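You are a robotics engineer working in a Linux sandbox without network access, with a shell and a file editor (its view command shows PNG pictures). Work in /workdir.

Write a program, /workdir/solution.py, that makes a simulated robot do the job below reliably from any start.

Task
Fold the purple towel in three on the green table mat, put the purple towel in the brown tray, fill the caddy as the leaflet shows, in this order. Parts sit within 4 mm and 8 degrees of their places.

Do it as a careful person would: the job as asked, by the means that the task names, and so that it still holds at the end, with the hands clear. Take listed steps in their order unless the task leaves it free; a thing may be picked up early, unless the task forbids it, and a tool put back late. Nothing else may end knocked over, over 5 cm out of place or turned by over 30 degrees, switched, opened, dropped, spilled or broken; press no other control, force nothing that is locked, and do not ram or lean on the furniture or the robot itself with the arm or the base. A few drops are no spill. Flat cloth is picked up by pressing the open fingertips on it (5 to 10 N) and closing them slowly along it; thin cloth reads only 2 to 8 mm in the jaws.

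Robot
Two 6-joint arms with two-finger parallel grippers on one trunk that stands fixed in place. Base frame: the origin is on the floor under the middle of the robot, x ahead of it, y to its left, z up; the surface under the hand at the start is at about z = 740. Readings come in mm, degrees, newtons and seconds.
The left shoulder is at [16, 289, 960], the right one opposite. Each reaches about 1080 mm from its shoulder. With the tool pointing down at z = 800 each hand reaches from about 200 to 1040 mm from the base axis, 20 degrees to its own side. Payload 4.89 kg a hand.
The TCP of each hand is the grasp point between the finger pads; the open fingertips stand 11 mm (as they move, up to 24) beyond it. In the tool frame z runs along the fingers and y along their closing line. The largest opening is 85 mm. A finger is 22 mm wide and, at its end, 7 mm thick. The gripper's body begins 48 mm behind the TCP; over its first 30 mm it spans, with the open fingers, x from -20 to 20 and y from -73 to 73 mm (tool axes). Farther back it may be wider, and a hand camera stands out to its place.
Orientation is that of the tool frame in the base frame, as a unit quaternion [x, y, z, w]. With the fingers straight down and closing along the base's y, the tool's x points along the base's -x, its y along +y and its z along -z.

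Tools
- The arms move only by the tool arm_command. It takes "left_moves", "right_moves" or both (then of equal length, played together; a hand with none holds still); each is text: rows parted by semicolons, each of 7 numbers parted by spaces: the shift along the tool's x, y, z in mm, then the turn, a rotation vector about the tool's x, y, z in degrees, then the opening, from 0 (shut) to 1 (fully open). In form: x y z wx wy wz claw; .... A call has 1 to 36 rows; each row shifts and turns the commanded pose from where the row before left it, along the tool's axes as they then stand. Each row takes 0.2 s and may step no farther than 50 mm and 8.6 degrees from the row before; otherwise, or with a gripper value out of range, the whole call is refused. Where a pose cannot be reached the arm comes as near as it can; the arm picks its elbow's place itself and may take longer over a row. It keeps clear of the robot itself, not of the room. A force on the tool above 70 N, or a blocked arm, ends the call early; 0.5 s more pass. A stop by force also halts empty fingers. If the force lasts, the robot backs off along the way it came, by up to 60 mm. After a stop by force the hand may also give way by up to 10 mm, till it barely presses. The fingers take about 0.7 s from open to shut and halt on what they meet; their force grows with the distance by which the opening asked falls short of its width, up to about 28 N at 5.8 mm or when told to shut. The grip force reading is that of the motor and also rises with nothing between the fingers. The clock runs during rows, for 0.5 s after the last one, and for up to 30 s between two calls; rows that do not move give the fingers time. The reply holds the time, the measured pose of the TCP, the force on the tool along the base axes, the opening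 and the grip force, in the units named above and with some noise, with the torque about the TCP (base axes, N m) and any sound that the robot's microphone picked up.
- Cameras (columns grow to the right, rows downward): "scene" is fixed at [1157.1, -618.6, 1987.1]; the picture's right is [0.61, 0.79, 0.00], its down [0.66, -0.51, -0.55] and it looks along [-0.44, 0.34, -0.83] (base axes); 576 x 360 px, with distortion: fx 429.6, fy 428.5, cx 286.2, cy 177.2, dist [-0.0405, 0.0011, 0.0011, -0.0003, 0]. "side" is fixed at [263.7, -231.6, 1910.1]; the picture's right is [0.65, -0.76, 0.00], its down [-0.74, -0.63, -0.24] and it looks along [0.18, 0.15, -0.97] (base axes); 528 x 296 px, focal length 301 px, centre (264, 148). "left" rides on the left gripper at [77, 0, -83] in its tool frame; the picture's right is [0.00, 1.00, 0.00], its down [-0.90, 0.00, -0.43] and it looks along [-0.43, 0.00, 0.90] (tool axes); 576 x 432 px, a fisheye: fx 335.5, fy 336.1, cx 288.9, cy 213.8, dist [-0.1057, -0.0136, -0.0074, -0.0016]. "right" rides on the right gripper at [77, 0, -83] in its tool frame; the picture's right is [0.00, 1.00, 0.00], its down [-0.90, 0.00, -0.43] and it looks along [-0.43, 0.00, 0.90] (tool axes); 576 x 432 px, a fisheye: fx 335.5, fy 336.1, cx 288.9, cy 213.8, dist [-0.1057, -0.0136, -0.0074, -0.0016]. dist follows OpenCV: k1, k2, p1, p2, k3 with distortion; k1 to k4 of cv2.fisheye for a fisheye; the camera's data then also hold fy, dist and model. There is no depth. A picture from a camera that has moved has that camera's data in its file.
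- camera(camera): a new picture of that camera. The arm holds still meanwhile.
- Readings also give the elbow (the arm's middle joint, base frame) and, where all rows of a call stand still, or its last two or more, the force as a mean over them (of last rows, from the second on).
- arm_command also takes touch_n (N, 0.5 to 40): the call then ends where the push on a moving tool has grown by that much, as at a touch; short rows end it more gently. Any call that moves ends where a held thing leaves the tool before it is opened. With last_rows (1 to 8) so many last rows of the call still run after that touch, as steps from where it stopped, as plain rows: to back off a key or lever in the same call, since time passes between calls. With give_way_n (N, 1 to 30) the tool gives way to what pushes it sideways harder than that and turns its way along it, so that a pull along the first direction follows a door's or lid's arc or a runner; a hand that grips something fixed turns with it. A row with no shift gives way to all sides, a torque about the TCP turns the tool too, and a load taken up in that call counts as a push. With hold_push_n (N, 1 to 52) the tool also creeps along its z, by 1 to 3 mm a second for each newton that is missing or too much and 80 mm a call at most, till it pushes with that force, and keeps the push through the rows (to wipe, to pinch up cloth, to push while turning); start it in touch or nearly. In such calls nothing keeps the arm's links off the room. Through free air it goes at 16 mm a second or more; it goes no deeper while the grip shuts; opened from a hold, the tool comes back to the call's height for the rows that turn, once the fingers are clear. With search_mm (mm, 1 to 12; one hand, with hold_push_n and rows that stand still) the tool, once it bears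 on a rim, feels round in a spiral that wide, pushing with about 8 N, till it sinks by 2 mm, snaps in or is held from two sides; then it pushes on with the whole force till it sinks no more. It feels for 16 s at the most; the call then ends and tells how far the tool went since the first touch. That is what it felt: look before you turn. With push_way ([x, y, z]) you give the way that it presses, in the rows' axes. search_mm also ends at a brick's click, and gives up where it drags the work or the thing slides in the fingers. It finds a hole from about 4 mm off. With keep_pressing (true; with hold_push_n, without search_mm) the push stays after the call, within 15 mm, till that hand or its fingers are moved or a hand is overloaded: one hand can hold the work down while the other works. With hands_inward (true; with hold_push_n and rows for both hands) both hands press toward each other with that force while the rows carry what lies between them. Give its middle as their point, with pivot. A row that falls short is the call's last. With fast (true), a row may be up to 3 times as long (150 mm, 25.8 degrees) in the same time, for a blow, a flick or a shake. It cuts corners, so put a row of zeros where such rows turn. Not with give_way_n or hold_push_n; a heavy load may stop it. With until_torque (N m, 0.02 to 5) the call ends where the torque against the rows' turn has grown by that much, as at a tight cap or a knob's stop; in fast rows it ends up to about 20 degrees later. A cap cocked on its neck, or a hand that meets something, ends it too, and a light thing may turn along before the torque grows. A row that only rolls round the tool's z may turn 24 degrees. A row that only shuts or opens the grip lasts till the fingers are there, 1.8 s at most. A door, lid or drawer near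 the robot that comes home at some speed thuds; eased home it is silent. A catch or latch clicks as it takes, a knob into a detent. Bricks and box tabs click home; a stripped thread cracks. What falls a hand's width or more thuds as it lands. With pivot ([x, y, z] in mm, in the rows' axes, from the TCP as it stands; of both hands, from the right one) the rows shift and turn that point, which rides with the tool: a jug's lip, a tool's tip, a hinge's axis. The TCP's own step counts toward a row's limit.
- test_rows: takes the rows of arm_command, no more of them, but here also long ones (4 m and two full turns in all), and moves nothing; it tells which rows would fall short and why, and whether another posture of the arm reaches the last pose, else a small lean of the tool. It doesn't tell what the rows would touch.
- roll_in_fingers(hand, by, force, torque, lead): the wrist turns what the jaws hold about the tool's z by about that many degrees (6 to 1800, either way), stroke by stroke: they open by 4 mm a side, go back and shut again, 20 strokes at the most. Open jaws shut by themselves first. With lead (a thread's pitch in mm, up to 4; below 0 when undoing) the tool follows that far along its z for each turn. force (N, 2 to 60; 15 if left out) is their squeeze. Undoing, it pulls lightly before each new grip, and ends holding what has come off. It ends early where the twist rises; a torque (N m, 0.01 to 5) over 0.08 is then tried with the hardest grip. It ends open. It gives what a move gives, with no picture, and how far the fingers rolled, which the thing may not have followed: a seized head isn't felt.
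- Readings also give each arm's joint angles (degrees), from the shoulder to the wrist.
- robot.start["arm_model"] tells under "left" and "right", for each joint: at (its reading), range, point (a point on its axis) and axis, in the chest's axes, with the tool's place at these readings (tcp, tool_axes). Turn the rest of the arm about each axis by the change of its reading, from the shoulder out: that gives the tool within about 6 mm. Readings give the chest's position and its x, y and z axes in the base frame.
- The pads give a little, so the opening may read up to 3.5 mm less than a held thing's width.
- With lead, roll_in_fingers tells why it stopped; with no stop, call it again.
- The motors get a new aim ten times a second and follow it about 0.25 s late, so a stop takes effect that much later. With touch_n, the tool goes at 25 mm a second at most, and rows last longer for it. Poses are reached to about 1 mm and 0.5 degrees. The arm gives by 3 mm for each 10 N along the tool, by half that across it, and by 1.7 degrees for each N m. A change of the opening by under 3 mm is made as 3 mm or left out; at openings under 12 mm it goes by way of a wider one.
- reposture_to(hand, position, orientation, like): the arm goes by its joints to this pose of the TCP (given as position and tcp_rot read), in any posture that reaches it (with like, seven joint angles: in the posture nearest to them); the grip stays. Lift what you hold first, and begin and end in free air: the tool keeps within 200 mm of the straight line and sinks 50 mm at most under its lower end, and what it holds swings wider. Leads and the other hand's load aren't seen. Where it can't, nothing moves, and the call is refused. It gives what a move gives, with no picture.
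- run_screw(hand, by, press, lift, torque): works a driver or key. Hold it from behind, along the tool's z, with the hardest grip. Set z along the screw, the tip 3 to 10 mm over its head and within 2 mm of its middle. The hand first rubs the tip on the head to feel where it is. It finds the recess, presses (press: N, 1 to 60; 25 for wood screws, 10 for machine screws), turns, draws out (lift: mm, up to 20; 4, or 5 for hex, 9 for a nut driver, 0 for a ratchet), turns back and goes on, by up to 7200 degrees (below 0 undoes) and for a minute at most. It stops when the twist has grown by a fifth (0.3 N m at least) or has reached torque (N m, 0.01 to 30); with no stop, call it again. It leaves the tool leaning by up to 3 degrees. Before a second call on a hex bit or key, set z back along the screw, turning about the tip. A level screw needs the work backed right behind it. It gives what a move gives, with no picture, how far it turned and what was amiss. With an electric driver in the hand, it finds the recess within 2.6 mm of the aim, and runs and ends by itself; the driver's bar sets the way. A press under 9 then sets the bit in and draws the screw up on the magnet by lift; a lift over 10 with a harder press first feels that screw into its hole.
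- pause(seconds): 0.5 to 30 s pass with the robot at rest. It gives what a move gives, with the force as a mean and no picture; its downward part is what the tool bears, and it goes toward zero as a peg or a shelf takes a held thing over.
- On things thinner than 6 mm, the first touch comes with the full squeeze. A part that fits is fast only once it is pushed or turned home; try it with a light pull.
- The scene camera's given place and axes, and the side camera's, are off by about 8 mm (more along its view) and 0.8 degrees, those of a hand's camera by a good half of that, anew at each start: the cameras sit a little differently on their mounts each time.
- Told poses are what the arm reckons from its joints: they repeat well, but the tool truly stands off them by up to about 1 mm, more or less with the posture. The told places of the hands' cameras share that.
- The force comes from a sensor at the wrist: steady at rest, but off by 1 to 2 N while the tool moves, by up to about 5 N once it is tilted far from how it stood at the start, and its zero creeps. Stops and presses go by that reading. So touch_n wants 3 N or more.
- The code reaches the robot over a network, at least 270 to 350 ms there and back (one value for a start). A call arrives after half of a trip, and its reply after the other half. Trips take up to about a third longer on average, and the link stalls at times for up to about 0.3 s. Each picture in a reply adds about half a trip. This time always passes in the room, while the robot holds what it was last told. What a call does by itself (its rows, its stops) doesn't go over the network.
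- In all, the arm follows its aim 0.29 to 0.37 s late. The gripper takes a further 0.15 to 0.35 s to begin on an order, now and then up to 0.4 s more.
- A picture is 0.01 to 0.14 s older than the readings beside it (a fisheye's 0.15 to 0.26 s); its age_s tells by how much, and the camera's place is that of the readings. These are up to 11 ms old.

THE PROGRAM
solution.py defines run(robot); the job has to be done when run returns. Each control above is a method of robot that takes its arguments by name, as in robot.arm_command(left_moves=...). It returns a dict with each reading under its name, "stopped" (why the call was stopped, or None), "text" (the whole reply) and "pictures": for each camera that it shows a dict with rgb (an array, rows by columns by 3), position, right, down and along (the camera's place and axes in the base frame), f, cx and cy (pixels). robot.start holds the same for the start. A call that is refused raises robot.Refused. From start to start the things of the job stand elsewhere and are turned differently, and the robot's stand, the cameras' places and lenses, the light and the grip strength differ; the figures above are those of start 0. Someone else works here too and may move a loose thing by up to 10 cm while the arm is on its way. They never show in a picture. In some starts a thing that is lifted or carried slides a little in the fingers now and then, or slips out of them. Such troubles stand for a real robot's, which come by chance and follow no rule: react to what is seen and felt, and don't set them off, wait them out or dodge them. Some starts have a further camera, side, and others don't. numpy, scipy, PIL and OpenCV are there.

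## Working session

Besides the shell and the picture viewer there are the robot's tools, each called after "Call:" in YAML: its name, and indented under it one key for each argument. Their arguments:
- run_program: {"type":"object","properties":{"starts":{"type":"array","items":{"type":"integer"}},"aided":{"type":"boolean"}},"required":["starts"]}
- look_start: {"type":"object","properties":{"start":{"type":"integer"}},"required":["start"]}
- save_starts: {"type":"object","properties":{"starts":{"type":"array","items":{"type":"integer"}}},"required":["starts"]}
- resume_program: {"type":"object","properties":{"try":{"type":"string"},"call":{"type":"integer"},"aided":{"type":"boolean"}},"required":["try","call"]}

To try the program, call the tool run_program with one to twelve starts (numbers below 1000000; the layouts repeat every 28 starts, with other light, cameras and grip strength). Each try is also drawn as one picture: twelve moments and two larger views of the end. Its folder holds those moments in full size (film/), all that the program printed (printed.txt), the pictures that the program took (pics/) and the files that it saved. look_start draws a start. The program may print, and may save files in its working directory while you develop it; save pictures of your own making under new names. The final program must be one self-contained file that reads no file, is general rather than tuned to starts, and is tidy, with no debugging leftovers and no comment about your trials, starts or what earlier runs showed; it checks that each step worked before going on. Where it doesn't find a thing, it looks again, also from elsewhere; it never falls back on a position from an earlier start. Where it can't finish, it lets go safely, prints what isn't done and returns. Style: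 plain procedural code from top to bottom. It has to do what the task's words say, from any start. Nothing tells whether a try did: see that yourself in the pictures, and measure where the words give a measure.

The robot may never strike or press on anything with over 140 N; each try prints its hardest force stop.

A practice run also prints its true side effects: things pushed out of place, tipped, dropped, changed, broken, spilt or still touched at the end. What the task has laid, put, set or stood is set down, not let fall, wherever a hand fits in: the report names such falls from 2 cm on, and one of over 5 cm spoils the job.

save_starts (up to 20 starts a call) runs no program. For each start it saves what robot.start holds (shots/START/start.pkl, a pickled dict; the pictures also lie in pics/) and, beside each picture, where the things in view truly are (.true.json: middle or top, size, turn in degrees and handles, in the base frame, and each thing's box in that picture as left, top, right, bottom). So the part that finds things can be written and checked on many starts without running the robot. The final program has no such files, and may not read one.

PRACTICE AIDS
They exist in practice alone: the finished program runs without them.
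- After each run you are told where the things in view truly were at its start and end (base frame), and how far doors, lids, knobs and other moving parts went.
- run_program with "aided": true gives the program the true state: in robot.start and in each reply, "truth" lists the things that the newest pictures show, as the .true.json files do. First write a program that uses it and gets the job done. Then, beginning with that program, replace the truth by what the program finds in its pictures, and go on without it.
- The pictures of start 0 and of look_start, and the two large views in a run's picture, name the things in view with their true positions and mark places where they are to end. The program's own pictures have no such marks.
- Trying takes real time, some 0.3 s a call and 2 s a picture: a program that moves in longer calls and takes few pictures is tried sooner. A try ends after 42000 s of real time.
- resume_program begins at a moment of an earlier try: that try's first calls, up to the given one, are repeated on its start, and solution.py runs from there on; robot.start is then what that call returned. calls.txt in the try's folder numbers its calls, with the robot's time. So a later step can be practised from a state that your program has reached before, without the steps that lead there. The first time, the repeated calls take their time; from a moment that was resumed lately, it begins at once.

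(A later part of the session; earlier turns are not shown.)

View /tmp/m.png

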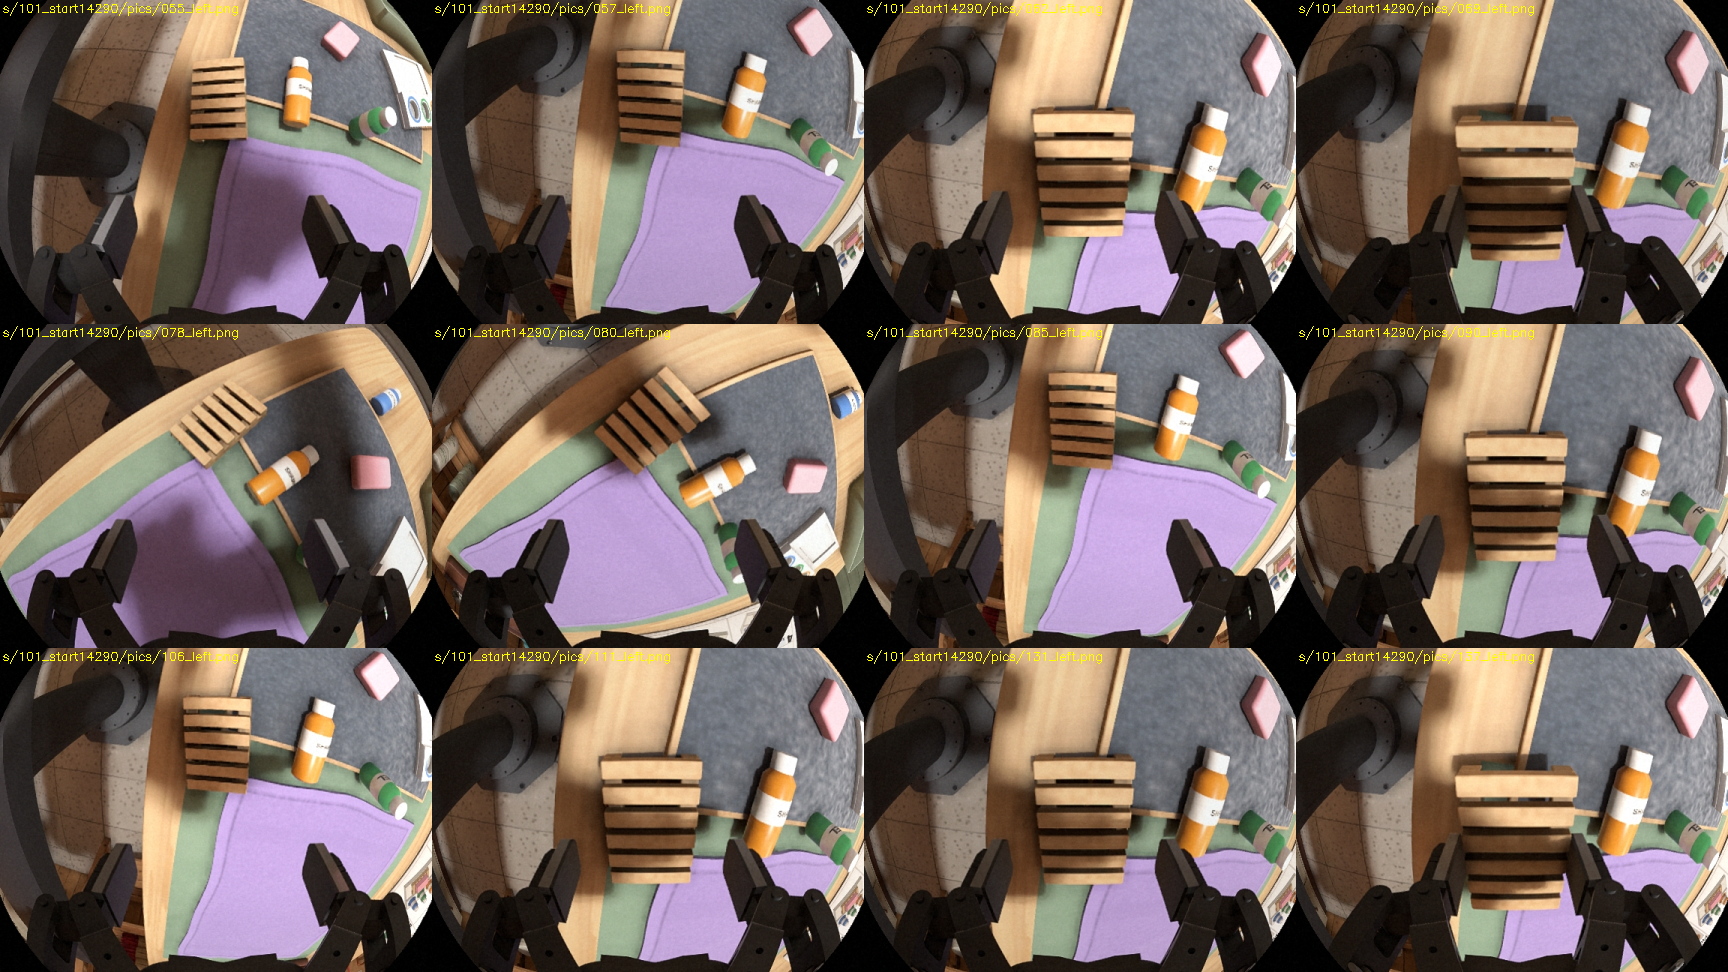

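```bash
cd /workdir && cat src/p7_towel.py src/p8_run.py
```

```text
# ---------------------------------------------------------------- seeing the towel
# The towel is a mask over a grid on the table. Its frame has x away from the robot and y along it to the left.

CELL = 2.0
PLANE = np.dstack(np.meshgrid(np.arange(100, 950, CELL), np.arange(-900, 500, CELL), [TABLE], indexing="ij"))


def square(size):
    return np.ones((int(size / CELL) + 1,) * 2, np.uint8)


def purple_patch(views, height):
    """The largest purple patch at a height over the table, and the points of its rim that are out of sight."""
    purple = np.fmax.reduce([sample(view, "purple", PLANE + height * UP) for view in views])
    mask = cv2.morphologyEx((purple > 0.5).astype(np.uint8), cv2.MORPH_CLOSE, square(8))
    _, labels, stats, _ = cv2.connectedComponentsWithStats(cv2.morphologyEx(mask, cv2.MORPH_OPEN, square(8)))
    patch = (labels == 1 + np.r_[stats[1:, cv2.CC_STAT_AREA], 0].argmax()).astype(np.uint8)
    return patch, PLANE[(cv2.dilate(patch, square(8)) > patch) & np.isnan(purple)]


def cloth():
    return PLANE[state["towel"] > 0]


def towel_frame():
    """The pose of the smallest rectangle round the towel, and its size along that pose's x and y."""
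    centre, _, yaw = cv2.minAreaRect(cloth()[:, :2].astype(np.float32))
    frame = at_height(centre, TABLE), turn(((yaw + 45) % 90 - 45) * UP)
    return frame, np.ptp(placed(inverse(frame), cloth()), axis=0)[:2] + CELL


def towel_views(target):
    """The right camera's view down on the towel, and the left one's too if that is overexposed."""
    make_way("right")
    views = look("right", target, 470, 0, -12)
    if all(burnt_out(view) > 0.1 for view in views):
        make_way("left")
        views += look("left", target, 470, 0, -12)
        make_way("right")
    return views


def see_towel(height=7, target=None):
    """Look down on the towel till all of it has been seen. Returns its frame and size."""
    target = towel_frame()[0][0] if target is None else target
    elsewhere, views = iter(grid([430, 680], [-150, -520, 200], [TABLE])), []
    for _ in range(7):
        views += towel_views(target)
        patch, unseen = purple_patch(views, height) if views else (np.zeros(1), [])
        if patch.sum() * CELL ** 2 < 15000:
            target = next(elsewhere, target)
        elif len(unseen) > 20:
            target = (unseen.mean(0) + PLANE[patch > 0].mean(0)) / 2
        else:
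            state["towel"] = patch
            log_towel()  #DEV
            return towel_frame()
    require(False, "the towel was not found")


def towel_unmoved(hand, height):
    """Whether the cloth round a hand lies as it was last seen."""
    purple = sample(picture(hand), "purple", PLANE + height * UP)
    inside, near = cv2.erode(state["towel"], square(28)) > 0, cv2.dilate(state["towel"], square(28)) > 0
    changed = ((purple < 0.3) & inside) | ((purple > 0.7) & ~near)
    area = (np.linalg.norm((PLANE[changed] - aim(hand)[0])[:, :2], axis=1) < 115).sum() * CELL ** 2
    log("   changed area", area)  #DEV
    return area < 1300


def corner_holds(frame, side):
    """Where the left and right hand pinch the near and far corner of one end (1 left, -1 right), as rows x, y."""
    x, y, _ = placed(inverse(frame), cloth()).T
    holds = []
    for outward in (-1, 1):
        corner = (1.3 * outward * x + side * y).argmax()
        across = outward * (np.max(outward * x[abs(y - y[corner] + 20 * side) < 10]) - 22)
        holds.append((across, side * (np.max(side * y[abs(x - across) < 4]) - PINCH_INSET)))
    return np.array(holds).T


# ---------------------------------------------------------------- folding

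PINCH_OPENING, PINCH_HEIGHT = 40.0, 29.0
PINCH_INSET = 17.0  # from the hem; a broader strip beyond the pinch would stay turned back


def pair(frame, xs, ys, z, lean=0.0):
    """Poses of both hands over the towel; a positive lean tips their tops to the right."""
    return {hand: compose(frame, (np.array([x, y, z]), turn([lean, 0, 0]) @ down()))
            for hand, x, y in zip(HANDS, xs, np.broadcast_to(ys, 2))}


def together(*pairs, opening=None, rows=1):
    return {hand: [to(*within_reach(hand, *poses[hand]), opening, rows) for poses in pairs] for hand in HANDS}


def both(*waypoints):
    return dict.fromkeys(HANDS, waypoints)


def hands_over(frame, xs, ys):
    above = {hand: (*pose, PINCH_OPENING) for hand, pose in pair(frame, xs, ys, CLEAR - TABLE).items()}
    if travel(above):
        require(rest_both() and not travel(above), "the hands do not get to the towel")


def hold_seen_closely(hand, frame, x, y, side):
    """The y of a corner's hold, corrected by where the hand above it sees the hem."""
    outward = np.arange(-2, 38, 0.5)
    purple = sample(picture(hand), "purple", placed(frame, grid(x + np.arange(-10, 11, 4), y + side * outward, [5])))
    profile = purple.reshape(-1, len(outward)).mean(0)
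    log("   hem", hand, outward[(profile < 0.5).argmax()], profile[[0, -1]])  #DEV
    return y + side * (outward[(profile < 0.5).argmax()] - PINCH_INSET) if profile[0] > 0.5 > profile[-1] else y


def raise_hands(opening=None):
    move({hand: [to(p + 3 * UP, opening=opening, rows=3), to(rows=2), to(*within_reach(hand, at_height(p, CLEAR), R))]
          for hand, (p, R, _) in state["aim"].items()}, 30)
    state["held"] = dict.fromkeys(HANDS)


def touch_cloth(frame, xs, ys):
    """Bring both hands' fingertips down to the cloth. True if it lies there as it was seen; if not, they rise again.

    Where they meet something above the cloth, the things beside the towel are looked for anew.
    """
    stopped = (move(together(pair(frame, xs, ys, PINCH_HEIGHT + 25), pair(frame, xs, ys, PINCH_HEIGHT + 22)), 20)
               or move(together(pair(frame, xs, ys, PINCH_HEIGHT + 1)), 5, touch_n=4))
    early = min(measured(hand)[0][2] for hand in HANDS) > TABLE + PINCH_HEIGHT + 12
    if not early and "blocked" not in (stopped or "") and towel_unmoved("right", 5):
        return True
    raise_hands()
    if early:
        find_tray(middle("tray"))
        survey(at_height(middle("board"), TABLE))
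    return False


def clear_of_things(poses, left_out=()):
    return all(hand_gap(pose, PINCH_OPENING, bodies("board", *left_out)) > 5
               and hand_gap(pose, PINCH_OPENING, bodies(*left_out)) > 1.5 for pose in poses.values())


def has_room(frame, xs, ys, left_out=()):
    """Whether both hands can come down on the towel here."""
    low, high = pair(frame, xs, ys, PINCH_HEIGHT), pair(frame, xs, ys, CLEAR - TABLE)
    return min(arm_room(low), arm_room(high)) > 0 and clear_of_things(low, left_out)


def way_in(frame, xs, ys, side, left_out=()):
    """How far in from an end of the towel the hands first have room."""
    way = next((s for s in range(0, 250, 5) if has_room(frame, xs, ys - side * s, left_out)), None)
    require(way is not None, "the hands have no room over the towel")
    return way


def slide_towel(side, distance):
    """Press on the towel as near to one end as the hands can go, and slide it toward that end."""
    for _ in range(3):
        frame = towel_frame()[0]
        xs, ys = corner_holds(frame, side)
        free = [y for y in np.min(side * ys) - 25 + np.arange(distance, -250, -5) if has_room(frame, xs, side * y)]
        require(free, "the hands have no room over the towel")
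        first = max(free[0] - distance, free[-1])
        log("SLIDE", side, distance, first, free[0])  #DEV
        hands_over(frame, xs, side * first)
        pressed = touch_cloth(frame, xs, side * first)
        if pressed:
            way = side * (free[0] - first) * state["mat"][1][:, 1]
            move({hand: [to(rows=6), to(aim(hand)[0] + way)] for hand in HANDS}, 6, hold_push_n=5)
            raise_hands()
        see_towel()
        if pressed:
            return


def pinch_end(side):
    """Pinch up both corners of one end; after a miss, harder and at another depth. Returns the frame and the holds."""
    misses = 0
    for _ in range(10):
        frame = towel_frame()[0]
        xs, ys = corner_holds(frame, side)
        lacking = way_in(frame, xs, ys, side)
        log("PINCH", side, xs, ys, lacking)  #DEV
        if lacking:
            slide_towel(-side, lacking + 18)
            continue
        hands_over(frame, xs, ys)
        ys = np.array([hold_seen_closely(hand, frame, x, y, side) for hand, x, y in zip(HANDS, xs, ys)])
        ys -= side * 3 * (misses % 3)
        if touch_cloth(frame, xs, ys):
            force = 7 + misses / 3
            if move(both(to(rows=5), to(opening=0, rows=8), to(rows=2)), hold_push_n=force):
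                move(both(to(rows=4)), hold_push_n=force)
            if all(2.2 < width(hand) < 16 for hand in HANDS):
                state["held"] = dict.fromkeys(HANDS, "towel")
                return frame, xs, ys
            misses += 1
            raise_hands(PINCH_OPENING)
        see_towel()
    require(False, "the towel's corners could not be pinched up")


def lay_down(frame, xs, ys):
    """Bring a held end down to the mat, spread the pinches and let go."""
    move(together(pair(frame, xs, ys, PINCH_HEIGHT + 25), pair(frame, xs, ys, PINCH_HEIGHT + 4)), 25)
    move(together(pair(frame, xs, ys, PINCH_HEIGHT + 1), opening=PINCH_OPENING + 10, rows=8), 25)
    raise_hands()


def lay_over(frame, xs, ys, lean):
    """Let go of an end that has been brought over, and stroke its hem flat with the open fingers."""
    onward, z = -np.sign(lean), PINCH_HEIGHT + 17
    move(both(to(opening=25, rows=3), to(rows=2)))
    ends = [pair(frame, xs, ys + stroke * onward, z) for stroke in (60, 45, 30, 15)]
    end = next((poses for poses in ends if clear_of_things(poses)), ends[-1])
    move(together(pair(frame, xs, ys + 10 * onward, z - 2, 0.75 * lean), end, rows=3), 30)
    raise_hands()


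def carry_over(side, third):
    """Fold one end over the middle third in an arc; if a corner slips on the way, take the other one back."""
    frame, xs, ys = pinch_end(side)
    landing = ys.max() - 2 * third + 83 if side > 0 else corner_holds(frame, 1)[1] - 8
    leans = (side * angle for angle in (30, 25, 20, 15))
    lean = next((lean for lean in leans if arm_room(pair(frame, xs, landing - 20 * side, 40, lean)) > 0), side * 10)
    radius = (landing - ys) / 2
    rise = 0.7 * abs(radius.mean())
    arc = [pair(frame, xs, ys + radius * (1 - np.cos(np.pi * s)), PINCH_HEIGHT + 10 * s + rise * np.sin(np.pi * s),
                lean * s) for s in np.arange(1, 16) / 15]
    log("ARC", side, lean, radius)  #DEV
    move(together(*arc), 30)
    come = np.argmin([np.linalg.norm(poses["right"][0] - aim("right")[0]) for poses in arc])
    if come >= len(arc) - 2:
        move(together(arc[-1]), 30)
        lay_over(frame, xs, landing, lean)
    else:
        move(together(*arc[come::-1]), 25)
        lay_down(frame, xs, ys)


def roomy(frame, xs, y, z):
    """Poses of both hands over the towel, leant or shifted along it as far as the arms need."""
    changes = sorted(itertools.product(range(-40, 41, 5), range(-150, 151, 15)), key=lambda c: abs(c[0]) + abs(c[1]))
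    options = (pair(frame, xs, y + shift, z, lean) for lean, shift in changes)
    return next((poses for poses in options if arm_room(poses) > 3), pair(frame, xs, y, z))


def hang_out(side, length):
    """Lift the towel by one end, so that a spoilt fold falls open, and lay it out again in the middle of the mat."""
    frame, xs, ys = pinch_end(side)
    mat, level, end = state["mat"], np.array([-0.5, 0.5]) * np.hypot(np.ptp(xs), np.ptp(ys)), length / 2 - 10
    steps = [(0, length + 25), (-end, length + 25), (-end, length), *np.linspace((70 - end, length - 60), (end, 67), 5)]
    top, *laying = (roomy(mat, level, side * y, z) for y, z in steps)
    log("HANG", side, length)  #DEV
    if move(together(roomy(frame, xs, ys - 20 * side, 80), top), 20):
        return lay_down(frame, xs, ys)
    if move(together(*laying, rows=4), 20):
        move(together(laying[-1]), 20)
    return lay_down(mat, level, side * end) if has_room(mat, level, side * end) else raise_hands(PINCH_OPENING)


def squareness(side):
    """How far apart the holds at one end are, less what they lie askew."""
    xs, ys = corner_holds(towel_frame()[0], side)
    return np.ptp(xs) - 0.7 * np.ptp(ys)


def lies_square(shortest, longest):
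    """Whether the towel was last seen as a full rectangle of such a length."""
    size = towel_frame()[1]
    log("SQUARE?", shortest, longest, size, len(cloth()) * CELL ** 2 / size.prod())  #DEV
    return shortest < size[1] < longest and size.prod() - len(cloth()) * CELL ** 2 < 17 * size.sum()


def fold_in_three(depth, third):
    """Fold in the left end, then the right one. Whenever the towel lies badly, hang it out by its better end."""
    thirds, used = 3, {1: 0, -1: 0}
    for _ in range(18):
        length = towel_frame()[1][1]
        thirds = 3 if length > 2.4 * third else thirds
        side = 1 if thirds == 3 else -1
        log("STATE", thirds, length, squareness(1), squareness(-1), depth - 74)  #DEV
        if squareness(side) > depth - 74 and length > thirds * third - 60:
            carry_over(side, third)
            see_towel()
            if thirds == 2 and lies_square(third - 35, third + 38):
                return
            if thirds == 3 and lies_square(2 * third - 65, 2 * third + 28):
                thirds, used = 2, {1: 0, -1: 0}
        else:
            end = max((1, -1), key=lambda s: squareness(s) - 20 * used[s] - 30 * (s == side))
            used[end] += 1
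            thirds = 3 if end < 0 else thirds
            hang_out(end, 3 * third if thirds == 3 else 2 * third + 25)
            see_towel()
    require(False, "the towel would not lie folded")


def uncover_towel():
    """Take the parts off the towel and out of the hands' way. If one is missing, look under the towel's end."""
    frame, (depth, length) = towel_frame()
    xs, end = np.array([-1, 1]) * (depth / 2 - 22), length / 2 - PINCH_INSET
    lacking = way_in(frame, xs, end, 1, PARTS)
    inward = lacking + 18 * (lacking > 0)
    spread = placed(frame, grid(np.arange(-depth / 2, depth / 2, 5), np.arange(-length / 2, length / 2, 5), [5]))
    hands = [gripper_points(pose, PINCH_OPENING) for pose in pair(frame, xs, end - inward, PINCH_HEIGHT).values()]
    clear(np.vstack([spread, *hands]))
    missing = [name for name in PARTS if name not in state["things"]]
    if missing:
        see_towel()
        slide_towel(-1, 100)
        for name in missing:
            search(name, placed(frame, np.array([0, end, 0])))
        clear(np.vstack([spread, *hands]))
        see_towel()
        slide_towel(1, max(95 - inward, 20))


def fold_towel():
    views = [make_view(shot, name if name in HANDS else None) for name, shot in state["reply"]["pictures"].items()]
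    glimpsed = PLANE[purple_patch(views, 5)[0] > 0]
    centre = glimpsed.mean(0) if len(glimpsed) else PLANE.mean((0, 1))
    state["table end"] = centre[1] - TABLE_END
    mat, (depth, length) = see_towel(5, centre)
    state["mat"], state["table end"] = mat, mat[0][1] - TABLE_END
    find_tray(placed(mat, np.array([0, -length / 2 - 150, 0])))
    survey(placed(mat, np.array([-20, length / 2 + 115, 0])))
    uncover_towel()
    see_towel()
    fold_in_three(depth, length / 3)


# ---------------------------------------------------------------- the towel into the tray

def find_tray(centre):
    make_way("right")
    views = look("right", centre, 480, 0, -12)
    if not (views and note("tray", detect(views, "tray", centre, (150, 170)))):
        search("tray", centre)
    p, R = state["things"]["tray"]
    return at_height(p, TABLE), turn(((heading(R[:, 0]) + 90) % 180 - 90) * UP)


def along(frame, end, steps):
    """Poses of the right hand from steps (x, height, tilt) on a frame's x axis, mirrored for the near end (-1).

    The tool tilts less, or leans to the left, where the arm needs it.
    """
    changes = sorted(itertools.product(range(-60, 31, 3), range(0, 31, 3)), key=lambda c: abs(c[0]) + 2 * c[1])
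    poses = []
    for x, z, tilt in steps:
        options = (compose(frame, (np.array([end * x, 0, z]), turn([-lean, 0, 0]) @ down(0, end * (tilt + change))))
                   for change, lean in changes)
        poses.append(next((pose for pose in options if arm_room({"right": pose}) > 3), None))
    return poses


def through(poses):
    require(all(poses), "the arm has no room to move the folded towel")
    return {"right": [to(*pose) for pose in poses]}


PACKET_OPENING = 75.0
LIFTING = ((95, 110, 25), (15, 240, 55), (15, 325, 60))
LAYING = ((-130, 325, 60), (-130, 275, 60), (-95, 235, 55), (42, 100, 20), (87, 73, 10))


def pinch_packet(end, force):
    """Take the folded towel by all its layers, at the middle of one end. Returns a frame behind that hold, or None."""
    frame = towel_frame()[0]
    x, y, _ = placed(inverse(frame), cloth()).T
    hold = np.percentile(end * x, 98) - 30
    frame = placed(frame, np.array([end * (hold - 117), np.median(y[abs(end * x - hold) < 10]), 0])), frame[1]
    above, near, touching = along(frame, end, [(117, z, 0) for z in (CLEAR - TABLE, 75, 24)])
    require(above and not travel({"right": (*above, PACKET_OPENING)}), "the hand does not get to the folded towel")
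    move(through([near]), 20)
    move(through([touching]), 5, touch_n=5)
    if towel_unmoved("right", 15):
        move({"right": [to(rows=4), to(opening=0, rows=14), to(rows=2)]}, hold_push_n=force)
        if width("right") > 9.5:
            state["held"]["right"] = "towel"
            return frame
    return None


def let_packet_go():
    """Open the fingers along the cloth, which spreads what they had gathered, and raise them."""
    (p, R, _), gathered = aim("right"), max(width("right"), 11)
    spreading = [to(p + (tip_reach(gathered) - tip_reach(opening)) * R[:, 2], opening=opening)
                 for opening in np.linspace(gathered, 85, 12)]
    move({"right": spreading + [to(rows=2), to(at_height(p, max(CLEAR, p[2])))]}, 30)
    state["held"]["right"] = None


def smooth_packet(tray, end):
    """Stroke the end that was gathered in the fingers outward, to the breadth of the rest."""
    x, y, _ = placed(inverse(tray), cloth()).T
    line = np.percentile(end * x, 98) - 30
    gathered = y[abs(end * x - line) < 10]
    stroke = np.clip((np.ptp(y[end * x < np.median(end * x)]) - np.ptp(gathered)) / 2 + 6, 10, 36)
    log("SMOOTH", np.ptp(gathered), stroke)  #DEV
    for side in (1, -1):
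        first = np.max(side * gathered) - 16
        frame = placed(tray, np.array([0, side * first, 0])), tray[1]
        above, near, touching = poses = along(frame, end, [(line, z, 0) for z in (110, 80, 35)])
        if all(poses) and line < 155 and first + stroke < 90 and not travel({"right": (*above, 12.0)}, above[0][2]):
            move(through([near]), 20)
            move(through([touching]), 5, touch_n=4)
            move({"right": [to(rows=4), to(aim("right")[0] + side * stroke * tray[1][:, 1])]}, 5, hold_push_n=5)
            move({"right": [to(at_height(aim("right")[0], above[0][2]))]}, 30)


def towel_to_tray():
    tray = find_tray(middle("tray"))
    for attempt in range(5):
        end = 1 if np.hypot(*(tray[0] - state["base"]["right"])[:2]) > 535 else -1
        see_towel(15)
        frame = pinch_packet(end, 8 + attempt)
        laying = along(tray, end, LAYING)
        log("CARRY", end, frame and frame[0], laying[0][1][:, 2])  #DEV
        if frame:
            move(through(along(frame, end, LIFTING) + laying[:1] * 8), 30)
        if frame and width("right") > 5:
            picture("right"); log_towel(False); log("HANGS", placed(inverse(tray), np.array(TRUTH["purple towel"]["own_corners"])).astype(int).tolist() if TRUTH else "")  #DEV
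            move(through(laying), 20)
            move(through(along(tray, end, [(117, 45, 0)])), 7)
            move({"right": [to(rows=3)]}, hold_push_n=7)
        let_packet_go()
        see_towel(20, at_height(aim("right")[0] - 100 * end * tray[1][:, 0], TABLE))
        tray = find_tray(middle("tray"))
        log("IN TRAY", compose(inverse(tray), towel_frame()[0])[0], placed(inverse(tray), cloth()).min(0), placed(inverse(tray), cloth()).max(0))  #DEV
        if (abs(placed(inverse(tray), cloth())[:, :2]) < (190, 120)).all(1).mean() > 0.9:
            smooth_packet(tray, end)
            see_towel(20); log("SHAPE")  #DEV
            return
    require(False, "the towel does not lie in the tray")
# ---------------------------------------------------------------- the job

def begin(robot):
    start = robot.start
    start = dev_start(robot)  #DEV
    chest, axes = np.array(start["chest position"]), np.array(start["chest axes"])
    state.clear()
    state.update(robot=robot, reply=start, things={}, home=set(), doubts=0, failed={name: [] for name in PARTS})
    state["base"] = {hand: chest + np.array(start["arm_model"][hand]["point"][0]) @ axes for hand in HANDS}
    state["aim"] = {hand: (*measured(hand), min(width(hand), 85.0)) for hand in HANDS}
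    state["table end"] = -np.inf
    state["held"] = dict.fromkeys(HANDS)
    state["mount"] = {hand: np.zeros(6) for hand in HANDS}
    state["mount proof"] = dict.fromkeys(HANDS, 0.5)
    state["gains"] = {hand: white_balance(start["pictures"][hand]["rgb"]) for hand in HANDS}


def run(robot):
    begin(robot)
    steps = {"fold the towel": fold_towel, "put it in the tray": towel_to_tray, "fill the caddy": fill_caddy}
    try:
        for title in list(steps):
            steps[title]()
            del steps[title]
        print("Done: the towel lies folded in the tray and the caddy is filled.")
    except (RuntimeError, robot.Refused) as trouble:
        print(f"Stopped because {trouble}. Not done: {', '.join(steps)}.")
        log("STOPPED", trouble)  #DEV
        for hand in HANDS:
            if state["held"][hand]:
                let_go(hand)
    rest_both()
    final_report()  #DEV
```

```bash
cd /workdir && cat src/p0_head.py src/p1_motion.py; cat dev/cover.py; ls dev; ls shots | tr '\n' ' '
```

```text
"""Fold the towel in three, lay it in the tray, then fill the soap caddy.

Lengths are in mm and angles in degrees. A pose is a pair (position, rotation matrix) in the base frame.
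"""
import itertools

import cv2
import numpy as np
from scipy.optimize import least_squares
from scipy.spatial import ConvexHull, cKDTree
from scipy.spatial.transform import Rotation

HANDS = ("left", "right")
UP = np.array([0.0, 0.0, 1.0])
TABLE = 740.0
TABLE_END = 600.0  # to the right of the mat's middle; a shelf stands beyond it
CLEAR = TABLE + 135.0  # at this TCP height the empty fingers pass over every part

PARTS = ("drainer", "soap", "green", "blue", "orange")
TITLES = {colour: colour + " bottle" for colour in PARTS[2:]}

state = {}


def require(condition, trouble):
    if not condition:
        raise RuntimeError(trouble)


# ---------------------------------------------------------------- geometry

def unit(v):
    return v / np.linalg.norm(v, axis=-1, keepdims=True).clip(1e-9)


def turn(vector):
    return Rotation.from_rotvec(vector, degrees=True).as_matrix()


def turn_vector(R):
    return Rotation.from_matrix(R).as_rotvec(degrees=True)


def heading(v):
    return np.degrees(np.arctan2(v[1], v[0]))


def angle_between(a, b):
    return np.degrees(np.arccos(np.clip(a @ b, -1, 1)))


def swing(a, b):
    """The shortest turn that takes direction a to direction b, as a rotation vector."""
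    return unit(np.cross(a, b)) * angle_between(a, b)


def at_height(p, z):
    return np.array([p[0], p[1], z])


def down(yaw=0.0, tilt=0.0):
    """Fingers down; a positive tilt swings them away from the camera's side."""
    return turn(yaw * UP) @ turn([0, -tilt, 0]) @ np.diag([-1.0, 1.0, -1.0])


def grid(xs, ys, zs):
    return np.array(list(itertools.product(xs, ys, zs)), float)


def circle(radius, z=0.0, count=36):
    a = np.arange(count) * 2 * np.pi / count
    return np.c_[radius * np.cos(a), radius * np.sin(a), np.full(count, z)]


def placed(pose, points):
    return pose[0] + points @ pose[1].T


def compose(outer, inner):
    return placed(outer, inner[0]), outer[1] @ inner[1]


def inverse(pose):
    return -pose[0] @ pose[1], pose[1].T


def posture(pose):
    return "upright" if pose[1][2, 2] > 0.7 else "upturned" if pose[1][2, 2] < -0.7 else "tipped"


# ---------------------------------------------------------------- the arms' shape and reach

UPPER_ARM, FOREARM, WRIST_ASIDE, WRIST, TOOL = 425.0, 392.0, 134.0, 100.0, 242.0
LINK_RADII = np.array([60, 60, 50, 55, 40, 40, 40, 40, 22, 20, 14.0])


def other(hand):
    return HANDS[hand == "left"]


def tip_reach(opening):
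    """How far the fingertips stand beyond the TCP."""
    return np.sqrt(57.15 ** 2 - (opening / 2 - 5.5) ** 2) - 33.15


def gripper_boxes(opening):
    """Boxes (low corner, high corner) round the fingers, knuckles, body and camera, in the tool frame."""
    tip, w = tip_reach(opening), opening / 2
    finger = [((-11, w, tip - 16), (11, w + 8, tip)), ((-11, w, tip - 42), (11, w + 14, tip - 16)),
              ((-19, w, tip - 80), (19, w + 31, tip - 42))]
    mirrored = [((a[0], -b[1], a[2]), (b[0], -a[1], b[2])) for a, b in finger]
    body = [((-20, -45, -80), (20, 45, -48)), ((-20, -70, -115), (20, 70, -66)),
            ((-40, -42, -200), (40, 42, -78)), ((40, -20, -125), (100, 20, -76))]
    return np.array(finger + mirrored + body)


def arm_links(hand, p, R):
    """End points of the arm's links at a tool pose, from the base out; None where it is out of reach."""
    base, side = state["base"][hand], 1 if hand == "right" else -1
    x, y, z = R.T
    joint = p - TOOL * z
    away = np.hypot(*(joint - base)[:2])
    if away < 190:
        return None
    bearing = np.radians(heading(joint - base)) - side * np.arcsin(WRIST_ASIDE / away)
    out = np.array([np.cos(bearing), np.sin(bearing), 0])
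    aside = side * np.array([-out[1], out[0], 0])
    axis = side * unit(np.cross(z, aside))
    wrist = joint - WRIST * axis - WRIST_ASIDE * aside
    span = np.linalg.norm(wrist - base)
    if not 125 < span < UPPER_ARM + FOREARM - 10 or abs(z @ aside) > 0.93 or angle_between(axis, -x) > 166:
        return None
    rise = np.arctan2((wrist - base)[2], (wrist - base) @ out)
    rise += np.arccos((UPPER_ARM ** 2 + span ** 2 - FOREARM ** 2) / (2 * UPPER_ARM * span))
    elbow = base + UPPER_ARM * (out * np.cos(rise) + UP * np.sin(rise))
    return np.array([(base - 200 * UP, base + 20 * UP), (base + 38 * aside, base + 145 * aside),
                     (base + 138 * aside, elbow + 138 * aside), (elbow + 27 * aside, elbow + 147 * aside),
                     (elbow + 7 * aside, wrist + 7 * aside), (wrist - 13 * aside, wrist + 127 * aside),
                     (joint - 110 * axis, joint + 10 * axis), (joint - 20 * z, p - 110 * z),
                     (p - 63 * z - 50 * y, p - 63 * z + 50 * y), (p - 110 * z + 40 * x, p - 88 * z + 80 * x),
                     (p - 45 * y, p + 45 * y)])


def link_gaps(first, second):
    """The gap between every link of one arm and every link of another."""
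    along = np.linspace(0, 1, 15)[:, None, None]
    offset = (first[:, 0] + along * (first[:, 1] - first[:, 0]))[:, :, None] - second[:, 0]
    way = second[:, 1] - second[:, 0]
    share = ((offset * way).sum(-1) / (way * way).sum(-1)).clip(0, 1)
    return np.linalg.norm(offset - share[..., None] * way, axis=-1).min(0) - LINK_RADII[:, None] - LINK_RADII


def arm_room(poses):
    """Spare room of the arms at these poses, to themselves, each other and the furniture; below 0 is too tight."""
    arms = [arm_links(hand, *pose[:2]) for hand, pose in poses.items()]
    if any(links is None for links in arms):
        return -1000.0
    room = [link_gaps(*arms).min() - 28] if len(arms) == 2 else []
    for links in arms:
        gaps = link_gaps(links, links)
        room += [gaps[5:, :2].min() - 38, gaps[6:, 2].min() - 38, gaps[8:, 4].min() - 30,
                 links[5:7, :, 2].min() - TABLE - 135, links[6:, :, 0].min() - 175,
                 (links[2:, :, 1].min(1) - LINK_RADII[2:]).min() - state["table end"]]
    return min(room)


def within_reach(hand, p, R):
    """The pose with the tool's top leant toward the arm's base, as far as it takes to get there."""
    axis = unit(np.cross(UP, state["base"][hand] - p))
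    leant = ((p, turn(angle * axis) @ R) for angle in range(0, 45, 3))
    return next((pose for pose in leant if arm_links(hand, *pose) is not None), (p, R))


# ---------------------------------------------------------------- moving

def measured(hand):
    reply = state["reply"]
    return np.array(reply[hand + "_position"], float), Rotation.from_quat(reply[hand + "_tcp_rot"]).as_matrix()


def width(hand):
    return state["reply"][hand + "_width"]


def aim(hand):
    return state["aim"][hand]


def to(p=None, R=None, opening=None, rows=1):
    """A waypoint; what is left out stays as it is."""
    return p, R, opening, rows


def settle(hands=HANDS):
    """Let the arms come to rest and take up the commanded poses from the readings."""
    state["reply"] = state["robot"].pause(seconds=0.5)
    for hand in hands:
        p, R = measured(hand)
        push = -R[:, 2] @ np.array(state["reply"][hand + "_wrist_force"])
        state["aim"][hand] = (p + 0.3 * push * R[:, 2] * (push > 2), R, aim(hand)[2])


def interpolate(ways, step):
    """Cut the hands' waypoints into rows that are played together."""
    paths = {hand: [aim(hand)] for hand in ways}
    for leg in zip(*ways.values()):
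        count, changes = 1, {}
        for hand, (p, R, opening, rows) in zip(ways, leg):
            p0, R0, opening0 = paths[hand][-1]
            changes[hand] = (np.zeros(3) if p is None else p - p0,
                             np.zeros(3) if R is None else turn_vector(R0.T @ R),
                             0 if opening is None else opening - opening0)
            sizes = np.linalg.norm(changes[hand][0]) / step, np.linalg.norm(changes[hand][1]) / 8.4
            count = max(count, rows, int(np.ceil(max(sizes))))
        for hand, (shift, twist, spread) in changes.items():
            p0, R0, opening0 = paths[hand][-1]
            paths[hand] += [(p0 + s * shift, R0 @ turn(s * twist), opening0 + s * spread)
                            for s in np.arange(1, count + 1) / count]
    return paths


def row_text(path):
    rows = [(*R0.T @ (p - p0), *turn_vector(R0.T @ R), np.clip(opening / 85, 0, 1))
            for (p0, R0, _), (p, R, opening) in zip(path, path[1:])]
    return ";".join(" ".join(f"{value:.4f}" for value in row) for row in rows)


def move(ways, step=48.0, **options):
    """Take the hands through their waypoints. Returns why they stopped early, or None."""
    paths = interpolate(ways, step)
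    for first in range(0, len(next(iter(paths.values()))) - 1, 36):
        pieces = {hand: path[first:first + 37] for hand, path in paths.items()}
        reply = state["robot"].arm_command(**{h + "_moves": row_text(piece) for h, piece in pieces.items()}, **options)
        state["reply"] = reply
        state["aim"].update({hand: piece[-1] for hand, piece in pieces.items()})
        why = "the arm was blocked or fell short" if "out of reach" in reply["text"] else reply["stopped"]
        log_move(pieces, options, why)  #DEV
        astray = any(np.linalg.norm(measured(hand)[0] - aim(hand)[0]) > 7 for hand in ways)
        if why or astray or "hold_push_n" in options:
            settle(ways)
        if why:
            return why
    return None


def route(hand, goal, floor, bulge):
    """Poses from the hand's place to a goal: up, round the arm's base the way the wrist allows, and down."""
    base, ends = state["base"][hand], []
    for p, R in (aim(hand)[:2], goal[:2]):
        lean, bearing = swing(-UP, R[:, 2]), heading(p - base)
        wrist = heading(p - TOOL * R[:, 2] - base) + (15 if hand == "left" else -15)
        yaw = (heading(turn(-lean) @ -R[:, 0]) - wrist + 180) % 360 - 180 + wrist
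        ends.append(np.r_[np.hypot(*(p - base)[:2]), bearing, max(p[2], floor), yaw, lean])
    poses = []
    for s in np.linspace(0, 1, 25):
        away, bearing, z, yaw, *lean = ends[0] + s * (ends[1] - ends[0])
        hump = np.sin(np.pi * s)
        p = base + turn(bearing * UP)[:, 0] * (away + bulge * hump)
        poses.append((at_height(p, z), turn(np.array(lean) * (1 - hump * min(1, abs(bulge) / 120))) @ down(yaw)))
    return poses


def thin_out(routes):
    """As few waypoints along the routes as keep each step within one row."""
    count = 1
    for poses in routes.values():
        pairs = list(zip(poses, poses[1:]))
        far = max(np.linalg.norm(b[0] - a[0]) for a, b in pairs) / 47
        wide = max(np.linalg.norm(turn_vector(a[1].T @ b[1])) for a, b in pairs) / 8.2
        count = max(count, int(np.ceil(max(far, wide) * len(pairs))))
    ways = {hand: [] for hand in routes}
    for hand, poses in routes.items():
        for place in np.arange(count + 1) / count * (len(poses) - 1):
            i = min(int(place), len(poses) - 2)
            (p0, R0), (p1, R1), s = poses[i], poses[i + 1], place - i
            ways[hand].append((p0 + s * (p1 - p0), R0 @ turn(s * turn_vector(R0.T @ R1))))
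    return ways


def plan_travel(goals, floor):
    """The most direct routes on which the arms have room all the way, or None."""
    choices = [[route(hand, goal, floor, bulge) for bulge in (0, 50, -50, 110, -110, -180)]
               for hand, goal in goals.items()]
    for routes in itertools.product(*choices):
        steps = [{**state["aim"], **dict(zip(goals, poses))} for poses in zip(*routes)]
        first, last = min(0, arm_room(steps[0])), max(-15, min(0, arm_room(steps[-1])))
        if all(arm_room(poses) >= min(last, first * (i < 12)) - 3 for i, poses in enumerate(steps)):
            return dict(zip(goals, routes))
    return None


def travel(goals, floor=CLEAR):
    """Bring hands through free air to their goals (pose and opening). Returns why not, or None."""
    planned = plan_travel(goals, floor)
    if planned is None:
        log("NO WAY", {h: (g[0], g[1][:, 2], aim(h)[0]) for h, g in goals.items()})  #DEV
        return "no clear way"
    rises = any(aim(hand)[0][2] < floor - 1 for hand in goals)
    ways = {hand: [to(*poses[0])] * rises + [to(p, R, goals[hand][2]) for p, R in poses[1:]]
            + [to(*goals[hand][:3])] for hand, poses in thin_out(planned).items()}
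    return move(ways)


def rest_pose(hand):
    """A pose beside the work, out of the other arm's way."""
    base = state["base"][hand]
    return np.array([base[0] + 380, max(base[1] * 1.1, state["table end"] + 205), TABLE + 260]), down(), 85.0


def rest_both():
    """Bring both hands to their rest poses, together or in turn. True if they got there."""
    goals = {hand: rest_pose(hand) for hand in HANDS}
    if travel(goals):
        for hand in HANDS + HANDS[:1]:
            travel({hand: goals[hand]})
    return all(np.linalg.norm(aim(hand)[0] - goals[hand][0]) < 20 for hand in HANDS)


def make_way(hand):
    """Send the other hand aside, so that this one has the table to itself."""
    goal = rest_pose(other(hand))
    if np.linalg.norm(aim(other(hand))[0] - goal[0]) > 20 and travel({other(hand): goal}):
        require(rest_both(), "the arms are in each other's way")
# plan-only: share of parts lying close to the box or caddy for which a grasp is found
import sys,time,importlib.util,numpy as np
spec=importlib.util.spec_from_file_location('S',sys.argv[1]); S=importlib.util.module_from_spec(spec); spec.loader.exec_module(S)
globals().update({k:v for k,v in vars(S).items() if not k.startswith('__')}); S.log=lambda *a:None
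state.update(things={},home=set(),failed={n:[] for n in PARTS},base={'left':np.array([60,420,960.]),'right':np.array([60,-420,960.])})
state['table end']=-660.
T=state['things']
T['box']=(np.array([711,466,740.]),turn(-1*UP)); T['board']=(np.array([540,285,740.]),np.eye(3)); T['caddy']=(np.array([667,256,748.]),turn(-71*UP))
state['lanes']=cKDTree(gripper_points(compose(T["caddy"], (RECESS + 30 * UP, down())), 62))
def dense(poly): return np.vstack([np.linspace(a,b,int(np.linalg.norm(a-b)/2)+2) for a,b in zip(poly,np.roll(poly,-1,0))])
def ring(l,b,z):
    q=rounded(l,b,16,z); return dense(q[np.argsort(np.arctan2(q[:,1],q[:,0]))])
wall=placed(T['box'],np.vstack([ring(186+8*z/70,126+8*z/70,z) for z in range(0,71,5)]+[ring(200,140,70)]))
cad=placed(T['caddy'],grid(np.arange(-70,71,2),np.arange(-58,59,2),[0,6,13]))
KINDS={'lying':('blue',MODELS['blue']['patterns'][-1][0]),'standing':('blue',LEVEL_POSE),'soap':('soap',LEVEL_POSE),'soap on side':('soap',MODELS['soap']['patterns'][-1][0]),'drainer':('drainer',LEVEL_POSE),'upturned':('drainer',MODELS['drainer']['patterns'][-1][0])}
def cases(kind,near,n):
    name,rest=KINDS[kind]; rng=np.random.default_rng(1); tree=cKDTree(wall if near=='box' else cad); out=[]
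    while len(out)<n:
        c=np.array([rng.uniform(540,615),rng.uniform(390,530),740]) if near=='box' else np.array([rng.uniform(520,640),rng.uniform(200,370),748])
        pose=compose((c,turn(rng.uniform(0,360)*UP)),rest); B=placed(pose,MODELS[name]['body'])
        d=tree.query(B)[0].min()
        if near=='box' and B[:,1].min()<376: continue
        if near!='box' and (abs(placed(inverse(T['caddy']),B))[:,:2]<(70,58)).all(1).any(): continue
        if (2.5 if name=='blue' else 2.5)<d<8: out.append((name,pose))
    return out
if __name__=='__main__':
  for kind in (sys.argv[3:] or KINDS):
    for near in ('box','caddy'):
        t0=time.time(); res=[]; bad=[]
        for name,pose in cases(kind,near,int(sys.argv[2])):
            T[name]=pose; hand,o=cheapest(grasps(name),HANDS,[name]); res.append(bool(hand)); del T[name]
            if not hand: bad.append((*placed(pose,MODELS[name]['body'].mean(0))[:2].astype(int).tolist(),int(heading(pose[1][:,2 if kind=='lying' else 0]))))
        print(kind,near,'%d/%d'%(sum(res),len(res)),'%.1fs each'%((time.time()-t0)/len(res)),bad[:8],flush=True)
an7.py
bench.py
build.py
bv.py
cadbench.py
cadbench2.py
cast.npy
cast.py
cb.py
cb2.py
chk.py
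collect.py
cover.py
e1.py
e2.py
e3.py
e4.py
e5.py
e6.py
e7.py
ed.py
edges.py
events.py
flaps.py
hangroom.py
hem.py
homes.py
inhand.py
kin.py
l11.sh
l12.sh
l9.sh
last.sh
lay.py
lib0.py
ll.sh
lv.py
lying.py
mont.py
pinch2.py
pinches.py
ps.py
replay.py
rp.py
sb.py
shot.py
slides.py
soapset.py
summ.py
summ2.py
t_fold.py
t_parts.py
t_rest.py
t_towel.py
t_wall.py
tb.py
tb2.py
tl.sh
track.py
tt.py
tv1.py
v.py
vl.py
vs.py
x1.py
x10.py
x11.py
x12.py
x13.py
x14.py
x2.py
x20.py
x21.py
x22.py
x23.py
x3.py
x4.py
x5.py
x6.py
x7.py
x8.py
x9.py
0 1 10 11 1175 12 13 1347 14 1438 15 16 17 18 19 2 20 21 22 23 24 25 26 27 3 4 5 500000 500001 500002 500003 500004 500005 500006 500007 500008 500009 500010 500011 500012 500013 500014 500015 500016 500017 500018 500019 500020 500021 500022 500023 500024 500025 500026 500027 500028 500029 500030 500031 500032 500033 500034 500035 500036 500037 500038 500039 500040 500041 500042 500043 500044 500045 500046 500047 500048 500049 500050 500051 500052 500053 500054 500055 500056 500057 500058 500059 500060 500061 500062 500063 500064 500065 500066 500067 500068 500069 500070 500071 500072 500073 500074 500075 500076 6 7 8 9 
```

Call:
save_starts:
  starts: [14290]

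```text
shots/14290: start.pkl, pics/000_scene.true.json, pics/000_right.true.json, pics/000_left.true.json, pics/000_side.true.json
```

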